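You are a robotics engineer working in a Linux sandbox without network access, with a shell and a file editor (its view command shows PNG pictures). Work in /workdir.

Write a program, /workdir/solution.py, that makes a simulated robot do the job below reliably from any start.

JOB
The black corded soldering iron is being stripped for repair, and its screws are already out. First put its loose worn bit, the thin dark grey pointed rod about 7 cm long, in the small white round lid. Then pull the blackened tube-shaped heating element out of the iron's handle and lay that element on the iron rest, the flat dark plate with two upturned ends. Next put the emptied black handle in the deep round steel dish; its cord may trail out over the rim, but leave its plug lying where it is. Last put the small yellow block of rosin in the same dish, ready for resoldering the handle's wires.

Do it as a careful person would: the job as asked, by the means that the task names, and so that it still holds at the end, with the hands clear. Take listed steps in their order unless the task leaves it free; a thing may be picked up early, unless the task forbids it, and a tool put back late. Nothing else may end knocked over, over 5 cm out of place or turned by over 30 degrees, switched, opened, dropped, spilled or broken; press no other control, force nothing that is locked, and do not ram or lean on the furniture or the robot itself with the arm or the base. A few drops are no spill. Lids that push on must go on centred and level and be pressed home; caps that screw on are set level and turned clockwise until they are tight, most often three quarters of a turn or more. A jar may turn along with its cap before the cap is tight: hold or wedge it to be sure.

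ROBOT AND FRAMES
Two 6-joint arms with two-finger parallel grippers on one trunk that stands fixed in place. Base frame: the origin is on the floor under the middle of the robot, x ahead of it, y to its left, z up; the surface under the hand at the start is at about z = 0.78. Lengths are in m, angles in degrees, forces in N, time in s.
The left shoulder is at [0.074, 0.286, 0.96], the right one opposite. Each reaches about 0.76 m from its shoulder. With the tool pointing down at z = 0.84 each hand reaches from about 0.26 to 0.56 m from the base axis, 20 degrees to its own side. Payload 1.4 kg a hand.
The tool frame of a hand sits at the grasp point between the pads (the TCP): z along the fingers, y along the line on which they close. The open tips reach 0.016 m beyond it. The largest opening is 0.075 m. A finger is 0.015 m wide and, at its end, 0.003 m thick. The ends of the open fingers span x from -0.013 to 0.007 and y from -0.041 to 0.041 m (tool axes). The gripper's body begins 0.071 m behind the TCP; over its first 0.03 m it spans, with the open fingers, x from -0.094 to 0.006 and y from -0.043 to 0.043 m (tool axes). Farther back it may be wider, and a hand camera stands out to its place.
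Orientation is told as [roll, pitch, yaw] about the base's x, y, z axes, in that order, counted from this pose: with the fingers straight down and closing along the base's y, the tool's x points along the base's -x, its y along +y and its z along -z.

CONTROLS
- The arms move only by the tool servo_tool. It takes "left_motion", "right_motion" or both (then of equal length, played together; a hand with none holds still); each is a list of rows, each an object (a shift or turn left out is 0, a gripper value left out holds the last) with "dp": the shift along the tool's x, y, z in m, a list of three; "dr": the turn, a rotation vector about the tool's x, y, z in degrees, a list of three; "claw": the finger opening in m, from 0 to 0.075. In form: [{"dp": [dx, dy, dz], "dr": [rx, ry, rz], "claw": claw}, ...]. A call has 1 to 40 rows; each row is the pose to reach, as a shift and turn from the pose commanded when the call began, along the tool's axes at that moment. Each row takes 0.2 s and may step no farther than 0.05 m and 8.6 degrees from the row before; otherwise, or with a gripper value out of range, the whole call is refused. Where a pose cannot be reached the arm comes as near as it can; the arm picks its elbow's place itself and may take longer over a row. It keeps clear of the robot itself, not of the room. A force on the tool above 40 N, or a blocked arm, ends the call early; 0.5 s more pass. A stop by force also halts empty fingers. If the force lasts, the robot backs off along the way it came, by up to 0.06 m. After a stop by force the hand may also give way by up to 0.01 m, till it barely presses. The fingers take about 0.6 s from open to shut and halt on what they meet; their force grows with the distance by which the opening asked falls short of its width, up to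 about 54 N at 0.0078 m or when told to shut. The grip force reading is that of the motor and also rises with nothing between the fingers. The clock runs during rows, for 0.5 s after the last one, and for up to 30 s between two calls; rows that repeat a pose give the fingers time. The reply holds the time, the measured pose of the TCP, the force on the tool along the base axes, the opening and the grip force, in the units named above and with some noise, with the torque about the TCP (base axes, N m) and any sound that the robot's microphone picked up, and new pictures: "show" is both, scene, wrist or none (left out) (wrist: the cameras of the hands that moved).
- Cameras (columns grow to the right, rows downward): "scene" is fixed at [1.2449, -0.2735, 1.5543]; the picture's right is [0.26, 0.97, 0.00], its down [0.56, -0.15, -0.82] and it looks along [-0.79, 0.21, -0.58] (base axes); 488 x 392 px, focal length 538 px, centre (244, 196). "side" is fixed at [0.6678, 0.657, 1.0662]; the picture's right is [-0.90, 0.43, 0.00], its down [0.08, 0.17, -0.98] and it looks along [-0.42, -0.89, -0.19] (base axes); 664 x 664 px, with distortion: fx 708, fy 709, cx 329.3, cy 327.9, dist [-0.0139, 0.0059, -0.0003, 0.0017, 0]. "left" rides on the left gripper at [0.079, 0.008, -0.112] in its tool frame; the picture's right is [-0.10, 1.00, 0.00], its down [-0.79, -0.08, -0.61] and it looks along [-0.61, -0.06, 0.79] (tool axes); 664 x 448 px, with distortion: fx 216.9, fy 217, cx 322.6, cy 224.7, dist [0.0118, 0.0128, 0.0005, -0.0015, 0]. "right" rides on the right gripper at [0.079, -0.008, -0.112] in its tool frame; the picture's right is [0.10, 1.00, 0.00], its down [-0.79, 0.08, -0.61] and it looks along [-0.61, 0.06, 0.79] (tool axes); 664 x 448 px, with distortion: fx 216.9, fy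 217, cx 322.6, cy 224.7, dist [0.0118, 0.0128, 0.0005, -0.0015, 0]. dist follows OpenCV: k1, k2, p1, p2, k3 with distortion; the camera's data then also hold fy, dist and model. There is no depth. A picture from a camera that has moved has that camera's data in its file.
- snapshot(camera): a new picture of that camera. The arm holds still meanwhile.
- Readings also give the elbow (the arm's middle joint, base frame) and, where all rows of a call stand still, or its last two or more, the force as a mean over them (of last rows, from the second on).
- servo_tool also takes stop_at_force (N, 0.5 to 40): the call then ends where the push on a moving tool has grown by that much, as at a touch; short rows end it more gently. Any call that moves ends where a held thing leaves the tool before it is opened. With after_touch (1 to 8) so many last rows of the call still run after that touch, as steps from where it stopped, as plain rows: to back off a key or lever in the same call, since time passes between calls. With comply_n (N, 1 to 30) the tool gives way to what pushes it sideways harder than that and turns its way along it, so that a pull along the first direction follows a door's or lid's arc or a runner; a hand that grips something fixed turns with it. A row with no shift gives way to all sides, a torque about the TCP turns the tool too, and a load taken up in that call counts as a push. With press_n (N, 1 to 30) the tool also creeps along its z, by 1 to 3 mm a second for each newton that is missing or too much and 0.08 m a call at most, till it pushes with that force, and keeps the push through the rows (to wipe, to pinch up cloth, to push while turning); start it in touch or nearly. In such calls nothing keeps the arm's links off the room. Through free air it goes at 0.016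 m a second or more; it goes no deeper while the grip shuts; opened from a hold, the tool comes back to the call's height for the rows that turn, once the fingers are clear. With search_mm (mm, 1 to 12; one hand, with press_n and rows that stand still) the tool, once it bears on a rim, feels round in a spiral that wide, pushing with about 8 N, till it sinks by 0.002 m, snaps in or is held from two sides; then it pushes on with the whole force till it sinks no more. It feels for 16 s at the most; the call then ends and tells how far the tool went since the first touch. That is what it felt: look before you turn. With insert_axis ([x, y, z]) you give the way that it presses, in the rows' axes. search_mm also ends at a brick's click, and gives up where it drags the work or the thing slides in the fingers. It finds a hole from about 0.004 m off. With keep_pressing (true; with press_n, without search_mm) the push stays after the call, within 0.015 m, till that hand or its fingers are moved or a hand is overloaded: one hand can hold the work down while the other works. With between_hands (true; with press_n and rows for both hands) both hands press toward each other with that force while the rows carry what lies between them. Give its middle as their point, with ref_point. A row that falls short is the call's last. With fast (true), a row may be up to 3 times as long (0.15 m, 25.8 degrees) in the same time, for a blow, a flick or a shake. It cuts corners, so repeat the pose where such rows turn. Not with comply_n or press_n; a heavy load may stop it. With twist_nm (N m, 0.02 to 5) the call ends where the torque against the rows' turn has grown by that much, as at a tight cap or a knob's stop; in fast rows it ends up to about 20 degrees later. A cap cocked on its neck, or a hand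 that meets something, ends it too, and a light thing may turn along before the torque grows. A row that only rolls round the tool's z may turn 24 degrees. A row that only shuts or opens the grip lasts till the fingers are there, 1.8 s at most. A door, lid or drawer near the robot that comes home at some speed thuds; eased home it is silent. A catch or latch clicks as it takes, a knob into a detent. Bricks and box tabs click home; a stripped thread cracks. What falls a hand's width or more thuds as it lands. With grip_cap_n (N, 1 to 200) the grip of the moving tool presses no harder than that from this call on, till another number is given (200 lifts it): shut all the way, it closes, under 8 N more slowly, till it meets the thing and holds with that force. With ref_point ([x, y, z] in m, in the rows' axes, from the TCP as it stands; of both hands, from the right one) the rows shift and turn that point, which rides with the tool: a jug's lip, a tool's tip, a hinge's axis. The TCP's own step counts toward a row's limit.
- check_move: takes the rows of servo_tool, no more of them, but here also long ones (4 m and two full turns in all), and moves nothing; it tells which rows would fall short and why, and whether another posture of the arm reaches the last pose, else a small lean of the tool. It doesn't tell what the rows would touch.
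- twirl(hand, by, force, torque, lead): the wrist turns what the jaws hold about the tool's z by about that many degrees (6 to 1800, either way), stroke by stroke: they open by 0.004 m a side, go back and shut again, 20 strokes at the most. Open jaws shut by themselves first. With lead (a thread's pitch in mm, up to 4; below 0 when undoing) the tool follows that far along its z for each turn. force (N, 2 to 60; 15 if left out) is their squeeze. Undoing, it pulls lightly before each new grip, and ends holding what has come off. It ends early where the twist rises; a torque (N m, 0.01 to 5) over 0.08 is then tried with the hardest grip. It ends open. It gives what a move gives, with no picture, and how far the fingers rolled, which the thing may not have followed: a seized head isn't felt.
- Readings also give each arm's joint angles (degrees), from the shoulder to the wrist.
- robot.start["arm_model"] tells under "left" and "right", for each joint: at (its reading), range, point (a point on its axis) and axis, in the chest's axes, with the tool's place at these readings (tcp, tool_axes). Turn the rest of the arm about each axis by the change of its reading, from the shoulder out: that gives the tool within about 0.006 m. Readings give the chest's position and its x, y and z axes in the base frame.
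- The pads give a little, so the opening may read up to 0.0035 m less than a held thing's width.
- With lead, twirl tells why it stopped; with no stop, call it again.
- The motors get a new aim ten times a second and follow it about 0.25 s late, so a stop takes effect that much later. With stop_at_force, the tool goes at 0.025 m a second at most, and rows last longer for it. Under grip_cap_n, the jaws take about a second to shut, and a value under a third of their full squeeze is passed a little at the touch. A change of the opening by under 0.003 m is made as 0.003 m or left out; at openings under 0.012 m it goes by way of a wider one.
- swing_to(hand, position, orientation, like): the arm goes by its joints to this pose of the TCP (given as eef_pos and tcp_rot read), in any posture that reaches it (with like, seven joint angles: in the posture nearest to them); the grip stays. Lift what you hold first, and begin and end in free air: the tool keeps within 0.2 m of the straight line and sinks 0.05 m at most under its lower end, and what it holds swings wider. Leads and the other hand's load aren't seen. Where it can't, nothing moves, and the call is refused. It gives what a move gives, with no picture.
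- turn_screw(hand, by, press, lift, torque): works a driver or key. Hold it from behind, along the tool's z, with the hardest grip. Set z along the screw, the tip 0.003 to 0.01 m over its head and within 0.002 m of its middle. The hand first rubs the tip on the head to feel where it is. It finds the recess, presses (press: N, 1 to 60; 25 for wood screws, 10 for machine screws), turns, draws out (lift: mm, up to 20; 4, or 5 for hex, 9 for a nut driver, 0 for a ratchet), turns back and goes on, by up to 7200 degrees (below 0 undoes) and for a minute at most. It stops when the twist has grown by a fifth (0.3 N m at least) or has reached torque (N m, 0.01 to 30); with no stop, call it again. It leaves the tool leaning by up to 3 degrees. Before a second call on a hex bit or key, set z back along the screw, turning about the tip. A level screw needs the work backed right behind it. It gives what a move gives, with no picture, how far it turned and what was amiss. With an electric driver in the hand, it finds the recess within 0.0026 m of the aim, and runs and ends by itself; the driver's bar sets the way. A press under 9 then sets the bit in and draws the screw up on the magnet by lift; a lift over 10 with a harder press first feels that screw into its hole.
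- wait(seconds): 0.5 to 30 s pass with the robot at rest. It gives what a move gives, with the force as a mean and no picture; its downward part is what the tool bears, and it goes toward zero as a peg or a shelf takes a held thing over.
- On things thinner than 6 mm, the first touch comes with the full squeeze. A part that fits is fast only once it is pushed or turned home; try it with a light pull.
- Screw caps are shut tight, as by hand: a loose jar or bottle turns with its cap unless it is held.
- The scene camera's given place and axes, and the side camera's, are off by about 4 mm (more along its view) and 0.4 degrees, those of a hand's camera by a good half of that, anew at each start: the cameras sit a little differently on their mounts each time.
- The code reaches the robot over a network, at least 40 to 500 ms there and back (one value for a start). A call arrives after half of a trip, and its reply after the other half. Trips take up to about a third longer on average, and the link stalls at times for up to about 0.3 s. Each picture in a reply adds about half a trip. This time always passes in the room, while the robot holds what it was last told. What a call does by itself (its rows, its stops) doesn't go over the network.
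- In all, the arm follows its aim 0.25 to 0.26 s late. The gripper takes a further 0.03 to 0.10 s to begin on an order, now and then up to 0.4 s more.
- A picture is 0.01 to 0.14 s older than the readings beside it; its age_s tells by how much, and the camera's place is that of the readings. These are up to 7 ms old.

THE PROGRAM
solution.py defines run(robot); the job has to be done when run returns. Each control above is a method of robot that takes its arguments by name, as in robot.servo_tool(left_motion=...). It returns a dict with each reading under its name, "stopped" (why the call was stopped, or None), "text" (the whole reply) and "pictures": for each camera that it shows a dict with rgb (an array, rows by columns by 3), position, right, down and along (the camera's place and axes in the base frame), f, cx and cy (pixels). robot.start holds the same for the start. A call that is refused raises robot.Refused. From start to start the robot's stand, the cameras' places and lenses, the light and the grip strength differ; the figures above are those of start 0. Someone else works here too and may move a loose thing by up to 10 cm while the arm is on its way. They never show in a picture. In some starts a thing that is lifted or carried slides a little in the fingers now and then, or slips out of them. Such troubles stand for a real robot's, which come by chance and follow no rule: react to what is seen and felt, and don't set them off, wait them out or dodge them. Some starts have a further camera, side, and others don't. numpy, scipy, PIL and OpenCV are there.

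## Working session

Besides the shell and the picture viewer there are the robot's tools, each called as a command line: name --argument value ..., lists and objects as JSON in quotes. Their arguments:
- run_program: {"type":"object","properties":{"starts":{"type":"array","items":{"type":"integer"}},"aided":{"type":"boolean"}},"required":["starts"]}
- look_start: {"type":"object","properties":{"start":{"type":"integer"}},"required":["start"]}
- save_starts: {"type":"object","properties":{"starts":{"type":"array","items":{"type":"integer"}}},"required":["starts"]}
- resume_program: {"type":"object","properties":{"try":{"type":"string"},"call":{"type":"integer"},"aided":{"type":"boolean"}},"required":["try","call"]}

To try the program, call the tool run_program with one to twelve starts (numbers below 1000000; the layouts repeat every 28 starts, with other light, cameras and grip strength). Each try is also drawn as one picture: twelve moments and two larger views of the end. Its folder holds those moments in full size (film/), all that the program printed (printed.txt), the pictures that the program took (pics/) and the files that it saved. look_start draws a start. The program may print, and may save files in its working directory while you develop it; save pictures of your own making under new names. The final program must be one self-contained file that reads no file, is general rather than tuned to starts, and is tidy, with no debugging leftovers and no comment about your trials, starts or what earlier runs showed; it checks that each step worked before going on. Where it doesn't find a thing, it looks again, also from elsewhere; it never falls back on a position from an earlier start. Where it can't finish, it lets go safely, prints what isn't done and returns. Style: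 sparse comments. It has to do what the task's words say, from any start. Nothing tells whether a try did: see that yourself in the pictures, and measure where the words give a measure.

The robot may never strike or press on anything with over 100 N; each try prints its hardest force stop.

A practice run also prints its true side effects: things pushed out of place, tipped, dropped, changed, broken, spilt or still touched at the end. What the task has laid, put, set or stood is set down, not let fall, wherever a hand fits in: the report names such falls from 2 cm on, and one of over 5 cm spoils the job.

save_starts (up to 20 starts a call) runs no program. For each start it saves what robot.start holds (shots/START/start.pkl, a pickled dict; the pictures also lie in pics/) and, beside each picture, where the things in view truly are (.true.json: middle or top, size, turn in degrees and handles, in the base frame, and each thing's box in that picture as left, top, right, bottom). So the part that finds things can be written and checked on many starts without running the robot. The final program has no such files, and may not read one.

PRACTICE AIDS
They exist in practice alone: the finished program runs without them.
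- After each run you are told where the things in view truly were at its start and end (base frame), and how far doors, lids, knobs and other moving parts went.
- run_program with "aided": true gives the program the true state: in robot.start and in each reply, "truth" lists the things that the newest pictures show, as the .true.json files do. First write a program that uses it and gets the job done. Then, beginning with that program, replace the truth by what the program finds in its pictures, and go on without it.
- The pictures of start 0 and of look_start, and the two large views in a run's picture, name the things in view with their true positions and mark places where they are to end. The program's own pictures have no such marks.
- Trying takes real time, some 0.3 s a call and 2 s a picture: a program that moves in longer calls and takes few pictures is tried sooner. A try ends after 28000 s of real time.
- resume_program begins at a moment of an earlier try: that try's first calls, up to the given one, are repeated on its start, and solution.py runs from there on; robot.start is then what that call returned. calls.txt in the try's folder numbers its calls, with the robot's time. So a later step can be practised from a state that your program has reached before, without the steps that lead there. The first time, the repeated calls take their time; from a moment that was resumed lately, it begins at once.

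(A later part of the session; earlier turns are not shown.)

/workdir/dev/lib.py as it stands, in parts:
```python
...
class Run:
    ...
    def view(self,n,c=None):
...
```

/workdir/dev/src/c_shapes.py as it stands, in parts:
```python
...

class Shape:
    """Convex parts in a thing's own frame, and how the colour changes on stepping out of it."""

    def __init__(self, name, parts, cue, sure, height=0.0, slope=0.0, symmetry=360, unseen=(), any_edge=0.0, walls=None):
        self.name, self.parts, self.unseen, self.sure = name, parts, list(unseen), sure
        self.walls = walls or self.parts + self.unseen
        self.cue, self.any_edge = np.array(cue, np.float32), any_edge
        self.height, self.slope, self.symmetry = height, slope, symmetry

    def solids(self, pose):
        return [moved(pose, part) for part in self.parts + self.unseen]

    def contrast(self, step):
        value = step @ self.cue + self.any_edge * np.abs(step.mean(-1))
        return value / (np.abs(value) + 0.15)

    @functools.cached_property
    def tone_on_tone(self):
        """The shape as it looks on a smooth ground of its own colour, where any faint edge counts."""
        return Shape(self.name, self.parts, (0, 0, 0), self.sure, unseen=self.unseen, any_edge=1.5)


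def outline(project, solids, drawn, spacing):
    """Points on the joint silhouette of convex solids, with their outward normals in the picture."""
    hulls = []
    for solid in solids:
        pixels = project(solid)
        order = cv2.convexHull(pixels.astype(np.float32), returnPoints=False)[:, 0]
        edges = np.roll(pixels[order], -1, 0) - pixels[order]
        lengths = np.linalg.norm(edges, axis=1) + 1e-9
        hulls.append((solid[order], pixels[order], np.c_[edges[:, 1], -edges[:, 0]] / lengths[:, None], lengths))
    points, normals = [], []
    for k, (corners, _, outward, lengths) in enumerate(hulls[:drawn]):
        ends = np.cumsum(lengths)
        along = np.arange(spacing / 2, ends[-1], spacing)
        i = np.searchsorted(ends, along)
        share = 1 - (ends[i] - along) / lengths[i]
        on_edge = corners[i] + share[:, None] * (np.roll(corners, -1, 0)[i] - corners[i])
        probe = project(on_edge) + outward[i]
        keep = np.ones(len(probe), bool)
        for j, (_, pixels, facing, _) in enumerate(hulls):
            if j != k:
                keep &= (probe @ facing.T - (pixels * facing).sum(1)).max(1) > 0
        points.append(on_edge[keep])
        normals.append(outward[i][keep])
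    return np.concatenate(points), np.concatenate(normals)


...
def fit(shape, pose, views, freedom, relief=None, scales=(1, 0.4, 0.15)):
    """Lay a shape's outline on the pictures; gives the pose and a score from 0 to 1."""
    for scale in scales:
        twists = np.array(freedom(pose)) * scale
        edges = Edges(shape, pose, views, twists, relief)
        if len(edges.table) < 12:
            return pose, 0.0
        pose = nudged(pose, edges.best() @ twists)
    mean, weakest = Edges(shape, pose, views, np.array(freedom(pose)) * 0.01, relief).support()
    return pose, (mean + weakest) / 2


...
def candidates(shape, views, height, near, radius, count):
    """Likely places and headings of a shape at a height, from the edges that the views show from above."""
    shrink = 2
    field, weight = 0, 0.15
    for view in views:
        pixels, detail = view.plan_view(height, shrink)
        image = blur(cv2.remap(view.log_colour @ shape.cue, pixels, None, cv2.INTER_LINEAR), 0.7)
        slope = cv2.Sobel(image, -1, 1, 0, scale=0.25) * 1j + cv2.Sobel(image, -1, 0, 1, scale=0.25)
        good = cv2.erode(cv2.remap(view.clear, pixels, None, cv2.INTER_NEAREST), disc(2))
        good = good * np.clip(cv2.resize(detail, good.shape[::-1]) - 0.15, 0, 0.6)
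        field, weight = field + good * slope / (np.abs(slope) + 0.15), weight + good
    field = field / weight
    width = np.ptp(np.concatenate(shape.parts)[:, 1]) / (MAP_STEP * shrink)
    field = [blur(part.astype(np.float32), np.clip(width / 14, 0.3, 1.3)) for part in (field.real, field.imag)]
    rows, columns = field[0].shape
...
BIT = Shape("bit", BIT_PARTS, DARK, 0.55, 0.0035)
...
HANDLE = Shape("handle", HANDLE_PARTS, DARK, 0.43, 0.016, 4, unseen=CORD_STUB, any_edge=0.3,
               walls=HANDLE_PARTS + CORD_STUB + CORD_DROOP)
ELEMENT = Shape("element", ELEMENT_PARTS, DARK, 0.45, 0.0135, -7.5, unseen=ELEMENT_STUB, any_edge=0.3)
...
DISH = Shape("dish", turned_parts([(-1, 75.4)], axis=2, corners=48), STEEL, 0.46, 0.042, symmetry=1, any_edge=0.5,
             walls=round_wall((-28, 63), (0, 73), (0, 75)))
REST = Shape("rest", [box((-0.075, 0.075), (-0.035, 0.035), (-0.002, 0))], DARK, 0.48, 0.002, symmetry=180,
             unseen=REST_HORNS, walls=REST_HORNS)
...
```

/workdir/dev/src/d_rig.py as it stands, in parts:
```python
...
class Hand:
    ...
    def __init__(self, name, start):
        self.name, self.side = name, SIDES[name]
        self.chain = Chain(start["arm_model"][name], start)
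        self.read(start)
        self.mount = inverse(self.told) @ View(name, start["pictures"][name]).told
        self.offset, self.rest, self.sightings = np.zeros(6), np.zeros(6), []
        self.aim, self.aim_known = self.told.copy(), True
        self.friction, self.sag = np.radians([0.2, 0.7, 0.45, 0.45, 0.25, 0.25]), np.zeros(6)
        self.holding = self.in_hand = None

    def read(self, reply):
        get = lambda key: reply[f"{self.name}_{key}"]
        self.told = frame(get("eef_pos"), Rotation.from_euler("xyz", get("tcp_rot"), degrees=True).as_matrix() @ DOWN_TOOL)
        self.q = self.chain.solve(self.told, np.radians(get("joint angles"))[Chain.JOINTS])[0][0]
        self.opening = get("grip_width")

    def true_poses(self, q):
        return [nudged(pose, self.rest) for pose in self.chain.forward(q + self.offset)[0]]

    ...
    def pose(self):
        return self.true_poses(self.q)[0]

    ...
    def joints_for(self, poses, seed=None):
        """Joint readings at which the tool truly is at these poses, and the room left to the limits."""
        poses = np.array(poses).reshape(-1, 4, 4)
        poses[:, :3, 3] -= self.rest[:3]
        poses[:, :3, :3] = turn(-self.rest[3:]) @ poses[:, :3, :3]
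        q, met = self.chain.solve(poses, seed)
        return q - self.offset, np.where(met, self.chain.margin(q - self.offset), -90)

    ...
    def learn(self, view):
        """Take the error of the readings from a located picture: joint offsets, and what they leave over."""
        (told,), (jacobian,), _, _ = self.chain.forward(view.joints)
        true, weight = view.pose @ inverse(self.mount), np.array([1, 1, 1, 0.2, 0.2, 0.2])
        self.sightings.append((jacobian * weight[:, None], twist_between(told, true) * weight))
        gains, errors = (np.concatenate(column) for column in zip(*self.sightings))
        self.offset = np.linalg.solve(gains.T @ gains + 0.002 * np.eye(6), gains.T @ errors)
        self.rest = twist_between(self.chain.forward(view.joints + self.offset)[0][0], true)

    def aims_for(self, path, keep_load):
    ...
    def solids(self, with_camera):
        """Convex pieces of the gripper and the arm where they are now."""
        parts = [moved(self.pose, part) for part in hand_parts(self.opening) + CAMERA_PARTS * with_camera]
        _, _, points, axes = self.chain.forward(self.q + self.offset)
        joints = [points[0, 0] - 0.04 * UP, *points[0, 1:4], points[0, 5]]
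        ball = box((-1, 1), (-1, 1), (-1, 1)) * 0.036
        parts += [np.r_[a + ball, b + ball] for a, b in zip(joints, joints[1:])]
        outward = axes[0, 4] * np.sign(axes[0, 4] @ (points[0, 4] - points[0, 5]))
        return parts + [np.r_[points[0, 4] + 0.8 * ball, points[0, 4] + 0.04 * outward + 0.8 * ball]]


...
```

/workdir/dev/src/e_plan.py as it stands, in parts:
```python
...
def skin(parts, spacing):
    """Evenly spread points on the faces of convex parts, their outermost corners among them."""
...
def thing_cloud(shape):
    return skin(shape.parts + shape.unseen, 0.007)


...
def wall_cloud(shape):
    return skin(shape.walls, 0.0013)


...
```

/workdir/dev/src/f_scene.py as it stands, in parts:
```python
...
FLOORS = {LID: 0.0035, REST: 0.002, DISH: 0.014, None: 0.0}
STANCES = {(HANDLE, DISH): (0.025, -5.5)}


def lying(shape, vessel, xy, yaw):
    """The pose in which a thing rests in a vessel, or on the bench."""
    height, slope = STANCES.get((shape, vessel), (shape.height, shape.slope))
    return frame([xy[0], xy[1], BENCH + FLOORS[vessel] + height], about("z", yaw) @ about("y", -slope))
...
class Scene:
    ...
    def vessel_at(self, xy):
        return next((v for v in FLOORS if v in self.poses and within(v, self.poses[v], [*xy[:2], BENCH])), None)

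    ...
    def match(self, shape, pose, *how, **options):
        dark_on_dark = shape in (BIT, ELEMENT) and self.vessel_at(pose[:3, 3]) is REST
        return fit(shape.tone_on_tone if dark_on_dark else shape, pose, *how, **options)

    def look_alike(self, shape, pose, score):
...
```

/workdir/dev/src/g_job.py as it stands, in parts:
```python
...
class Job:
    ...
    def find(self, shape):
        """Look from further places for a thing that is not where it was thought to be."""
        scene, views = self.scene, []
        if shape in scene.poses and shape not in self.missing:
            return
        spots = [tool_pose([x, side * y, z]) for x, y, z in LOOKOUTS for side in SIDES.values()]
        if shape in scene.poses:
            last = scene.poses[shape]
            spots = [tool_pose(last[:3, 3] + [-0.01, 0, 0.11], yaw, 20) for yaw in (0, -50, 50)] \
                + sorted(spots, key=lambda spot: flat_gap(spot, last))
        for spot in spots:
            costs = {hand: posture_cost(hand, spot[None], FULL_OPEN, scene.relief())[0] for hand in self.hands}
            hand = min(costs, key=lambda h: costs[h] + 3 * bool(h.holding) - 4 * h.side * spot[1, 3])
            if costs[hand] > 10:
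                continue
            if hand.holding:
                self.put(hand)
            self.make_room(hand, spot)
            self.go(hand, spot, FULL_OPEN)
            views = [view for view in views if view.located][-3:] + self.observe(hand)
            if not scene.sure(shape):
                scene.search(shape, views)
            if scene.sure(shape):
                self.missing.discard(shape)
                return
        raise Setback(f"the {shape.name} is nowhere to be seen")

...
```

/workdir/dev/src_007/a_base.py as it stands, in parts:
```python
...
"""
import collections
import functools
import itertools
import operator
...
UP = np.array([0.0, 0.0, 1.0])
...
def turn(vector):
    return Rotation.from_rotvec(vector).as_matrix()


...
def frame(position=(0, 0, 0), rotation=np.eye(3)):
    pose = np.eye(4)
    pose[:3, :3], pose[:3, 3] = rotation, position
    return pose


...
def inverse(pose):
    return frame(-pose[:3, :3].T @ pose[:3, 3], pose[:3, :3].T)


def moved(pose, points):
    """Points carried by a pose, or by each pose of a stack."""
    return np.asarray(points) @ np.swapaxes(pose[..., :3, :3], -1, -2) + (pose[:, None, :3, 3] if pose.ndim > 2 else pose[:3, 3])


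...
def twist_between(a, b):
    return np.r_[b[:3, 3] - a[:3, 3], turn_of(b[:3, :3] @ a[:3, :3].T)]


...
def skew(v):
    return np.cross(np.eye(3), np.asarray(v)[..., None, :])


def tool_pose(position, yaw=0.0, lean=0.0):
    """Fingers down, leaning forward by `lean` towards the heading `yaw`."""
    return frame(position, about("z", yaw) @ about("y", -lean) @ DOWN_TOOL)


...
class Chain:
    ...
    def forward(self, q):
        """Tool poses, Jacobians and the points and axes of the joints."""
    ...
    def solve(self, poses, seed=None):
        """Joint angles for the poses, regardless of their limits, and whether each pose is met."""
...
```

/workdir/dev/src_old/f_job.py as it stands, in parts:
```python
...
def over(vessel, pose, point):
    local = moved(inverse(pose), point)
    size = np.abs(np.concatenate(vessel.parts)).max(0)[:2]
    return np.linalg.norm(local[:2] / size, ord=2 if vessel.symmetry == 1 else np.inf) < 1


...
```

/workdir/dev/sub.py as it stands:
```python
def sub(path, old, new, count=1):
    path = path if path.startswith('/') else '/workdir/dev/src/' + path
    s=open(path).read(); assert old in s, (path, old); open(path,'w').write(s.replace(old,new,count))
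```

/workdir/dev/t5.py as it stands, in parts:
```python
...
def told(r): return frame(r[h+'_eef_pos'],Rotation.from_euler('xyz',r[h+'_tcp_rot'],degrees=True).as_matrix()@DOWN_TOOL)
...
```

View /workdir/dev/m1.png

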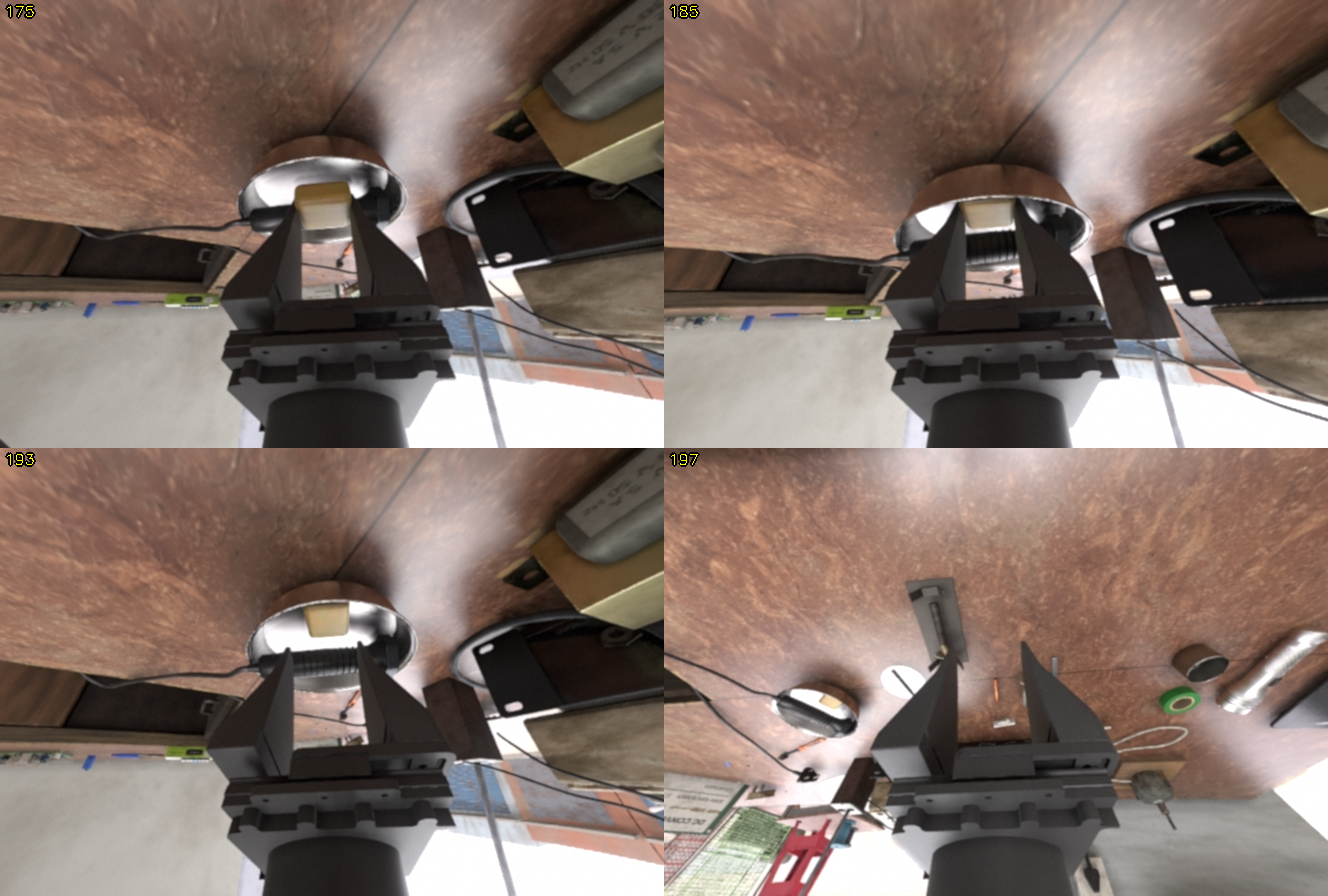

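```bash
cd /workdir && cp -r dev/src dev/src_008 && cat dev/sub.py && python3 - <<'EOF'
exec(open('/workdir/dev/sub.py').read())
sub('d_rig.py','''        self.offset, self.rest, self.sightings = np.zeros(6), np.zeros(6), []
''','''        self.offset, self.stand, self.rest, self.sightings = np.zeros(6), frame(), np.zeros(6), []
''')
sub('d_rig.py','''for pose in self.chain.forward(q + self.offset)[0]]''','''for pose in self.stand @ self.chain.forward(q + self.offset)[0]]''')
sub('d_rig.py','''        q, met = self.chain.solve(poses, seed)
        return q - self.offset''','''        q, met = self.chain.solve(inverse(self.stand) @ poses, seed)
        return q - self.offset''')
sub('d_rig.py','''        """Take the error of the readings from a located picture: joint offsets, and what they leave over."""
        (told,), (jacobian,), _, _ = self.chain.forward(view.joints)
        true, weight = view.pose @ inverse(self.mount), np.array([1, 1, 1, 0.2, 0.2, 0.2])
        self.sightings.append((jacobian * weight[:, None], twist_between(told, true) * weight))
        gains, errors = (np.concatenate(column) for column in zip(*self.sightings))
        self.offset = np.linalg.solve(gains.T @ gains + 0.002 * np.eye(6), gains.T @ errors)
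        self.rest = twist_between(self.chain.forward(view.joints + self.offset)[0][0], true)
''','''        """Take the readings' error from a located picture: joint offsets, the arm's stand, and what is left."""
        (told,), (by_joints,), _, _ = self.chain.forward(view.joints)
        true, weight = view.pose @ inverse(self.mount), np.array([1, 1, 1, 0.2, 0.2, 0.2])
        by_stand = np.eye(6)
        by_stand[:3, 3:] = -skew(told[:3, 3])
        self.sightings.append((np.c_[by_joints, by_stand] * weight[:, None], twist_between(told, true) * weight))
        gains, errors = (np.concatenate(column) for column in zip(*self.sightings))
        found = np.linalg.solve(gains.T @ gains + np.diag(np.repeat([0.0011, 0.016], [9, 3])), gains.T @ errors)
        self.offset, self.stand = found[:6], frame(found[6:9], turn(found[9:]))
        self.rest = twist_between(self.stand @ self.chain.forward(view.joints + self.offset)[0][0], true)
''')
sub('d_rig.py','''        _, _, points, axes = self.chain.forward(self.q + self.offset)
        joints = [points[0, 0] - 0.04 * UP, *points[0, 1:4], points[0, 5]]
''','''        _, _, (points,), (axes,) = self.chain.forward(self.q + self.offset)
        points = moved(self.stand, points)
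        joints = [points[0] - 0.04 * UP, *points[1:4], points[5]]
''')
sub('d_rig.py','''        outward = axes[0, 4] * np.sign(axes[0, 4] @ (points[0, 4] - points[0, 5]))
        return parts + [np.r_[points[0, 4] + 0.8 * ball, points[0, 4] + 0.04 * outward + 0.8 * ball]]
''','''        outward = axes[4] * np.sign(axes[4] @ (points[4] - points[5]))
        return parts + [np.r_[points[4] + 0.8 * ball, points[4] + 0.04 * outward + 0.8 * ball]]
''')

s=open('/workdir/dev/src/c_shapes.py').read()
a=s.index('class Shape:'); b=s.index('def outline(')
s=s[:a]+'''@dataclasses.dataclass(eq=False)
class Shape:
    """Convex parts in a thing's own frame, and how the colour changes on stepping out of it."""

    name: str
    parts: list
    cue: tuple
    sure: float
    height: float = 0.0
    slope: float = 0.0
    symmetry: float = 360
    any_edge: float = 0.0
    weakest_side: float = 0.5
    unseen: list = ()
    walls: list = ()

    @property
    def body(self):
        return [*self.parts, *self.unseen]

    def solids(self, pose):
        return [moved(pose, part) for part in self.body]

    def contrast(self, step):
        value = step @ np.float32(self.cue) + self.any_edge * np.abs(step.mean(-1))
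        return value / (np.abs(value) + 0.15)


'''+s[b:]
open('/workdir/dev/src/c_shapes.py','w').write(s)
sub('c_shapes.py','return pose, (mean + weakest) / 2','return pose, mean + shape.weakest_side * (weakest - mean)')
sub('c_shapes.py','view.log_colour @ shape.cue','view.log_colour @ np.float32(shape.cue)')
sub('a_base.py','import collections\n','import collections\nimport dataclasses\n')
sub('e_plan.py','skin(shape.parts + shape.unseen, 0.007)','skin(shape.body, 0.007)')
sub('e_plan.py','skin(shape.walls, 0.0013)','skin(shape.walls or shape.body, 0.0013)')
sub('f_scene.py','''STANCES = {(HANDLE, DISH): (0.025, -5.5)}
''','''STANCES = {(HANDLE, DISH): (0.025, -5.5)}
# Dark things show only faint edges on the dark rest, and the dish mirrors the handle's ends.
GUISES = {(BIT, REST): dataclasses.replace(BIT, cue=(0, 0, 0), any_edge=1.5),
          (ELEMENT, REST): dataclasses.replace(ELEMENT, cue=(0, 0, 0), any_edge=1.5),
          (HANDLE, DISH): dataclasses.replace(HANDLE, weakest_side=0.15)}
''')
sub('f_scene.py','''        dark_on_dark = shape in (BIT, ELEMENT) and self.vessel_at(pose[:3, 3]) is REST
        return fit(shape.tone_on_tone if dark_on_dark else shape, pose, *how, **options)
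''','''        return fit(GUISES.get((shape, self.vessel_at(pose[:3, 3])), shape), pose, *how, **options)
''')
sub('g_job.py','''[tool_pose(last[:3, 3] + [-0.01, 0, 0.11], yaw, 20) for yaw in (0, -50, 50)]''','''[tool_pose(last[:3, 3], yaw, 25) @ frame([0, 0, -0.105]) for yaw in (0, -50, 50)]''')
EOF
python3 dev/build.py && python3 -c "
import runpy; runpy.run_path('/workdir/solution.py')" && time python3 dev/e3.py side 008_start8 | tail -n 14
```

```text
def sub(path, old, new, count=1):
    path = path if path.startswith('/') else '/workdir/dev/src/' + path
    s=open(path).read(); assert old in s, (path, old); open(path,'w').write(s.replace(old,new,count))
1717 lines
  153 rss dis10[2.1 5.2] lid10[3.  4.2] res9[3.6 4.8] ros7[1.  5.7] bit10[3.4 4.9] ele10[2.5 5.3] han10[1.9 4.5]
  158 lss dis9[2.2 5.1] lid9[3.  4.2] res9[3.6 4.8] ros10[1.3 5.6] bit9[3.4 4.9] ele9[2.6 5.3] han9
  163 lss dis9[2.2 4.8] lid9[3.1 4.3] res9[3.7 4.8] ros10[1.3 5.6] bit9[3.5 4.9] ele9[2.6 5.3] han9
  168 lss dis9[2.2 4.2] lid9[3.1 4.5] res9[3.7 4.7] ros10[1.4 5.6] bit9[3.5 4.8] ele9[2.8 5.3] han9
  173 lss dis9 lid9[3.2 4.6] res9[3.7 4.7] bit9[3.4 4.7] ele9[3.  5.3] han9 HELD rosin 0.53
  177 lss dis10 lid9[3.1 4.6] res9[3.7 4.7] bit9[3.5 4.7] ele9[3.  5.3] han8[2.  6.2] HELD rosin 0.53
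  182 lss dis10[2.3 3.9] lid9[3.1 4.6] res9[3.7 4.7] bit9[3.5 4.7] ele9[3.2 5.5] han8[2.4 6.1] HELD rosin 0.53
  187 lss dis9[2.4 3.8] lid9[3.1 4.7] res9[3.7 4.7] bit9[3.5 4.7] ele9[2.8 5.3] han6[2.4 6.1] HELD rosin 0.21
  195 lss dis10[2.4 4. ] lid9[3.1 4.6] res9[3.7 4.7] bit9[3.5 4.7] ele9[3.1 5.4] han10[2.5 6.6] ros10[1.2 6.3]
  199 lrss dis10[2.4 3.9] lid10[3.1 4.5] res10[3.7 4.7] bit10[3.6 4.7] ele10[3.1 5.2] han10 ros10[1.6 5.4]
  203 rss dis10[2.3 4.1] lid10[3.  4.4] res9[3.8 4.7] bit10[3.6 4.8] ele10[3.3 5.1] han9 ros9[1.8 5.3]
  207 rss dis9[2.2 4.4] lid10[2.9 4.4] res10[3.8 4.7] bit9[3.7 4.9] ele10[3.2 4.9] han9[1.7 4.3] ros9[1.7 5.4]
  211 rss dis9[2.1 4.5] lid9[2.8 4.3] res9[3.7 4.8] bit9[3.7 4.9] ele9[3.1 4.9] han9[2.1 4.6] ros10[2.6 5.7]
cpu 52
real	0m31.724s
user	0m52.363s
sys	0m0.708s
```

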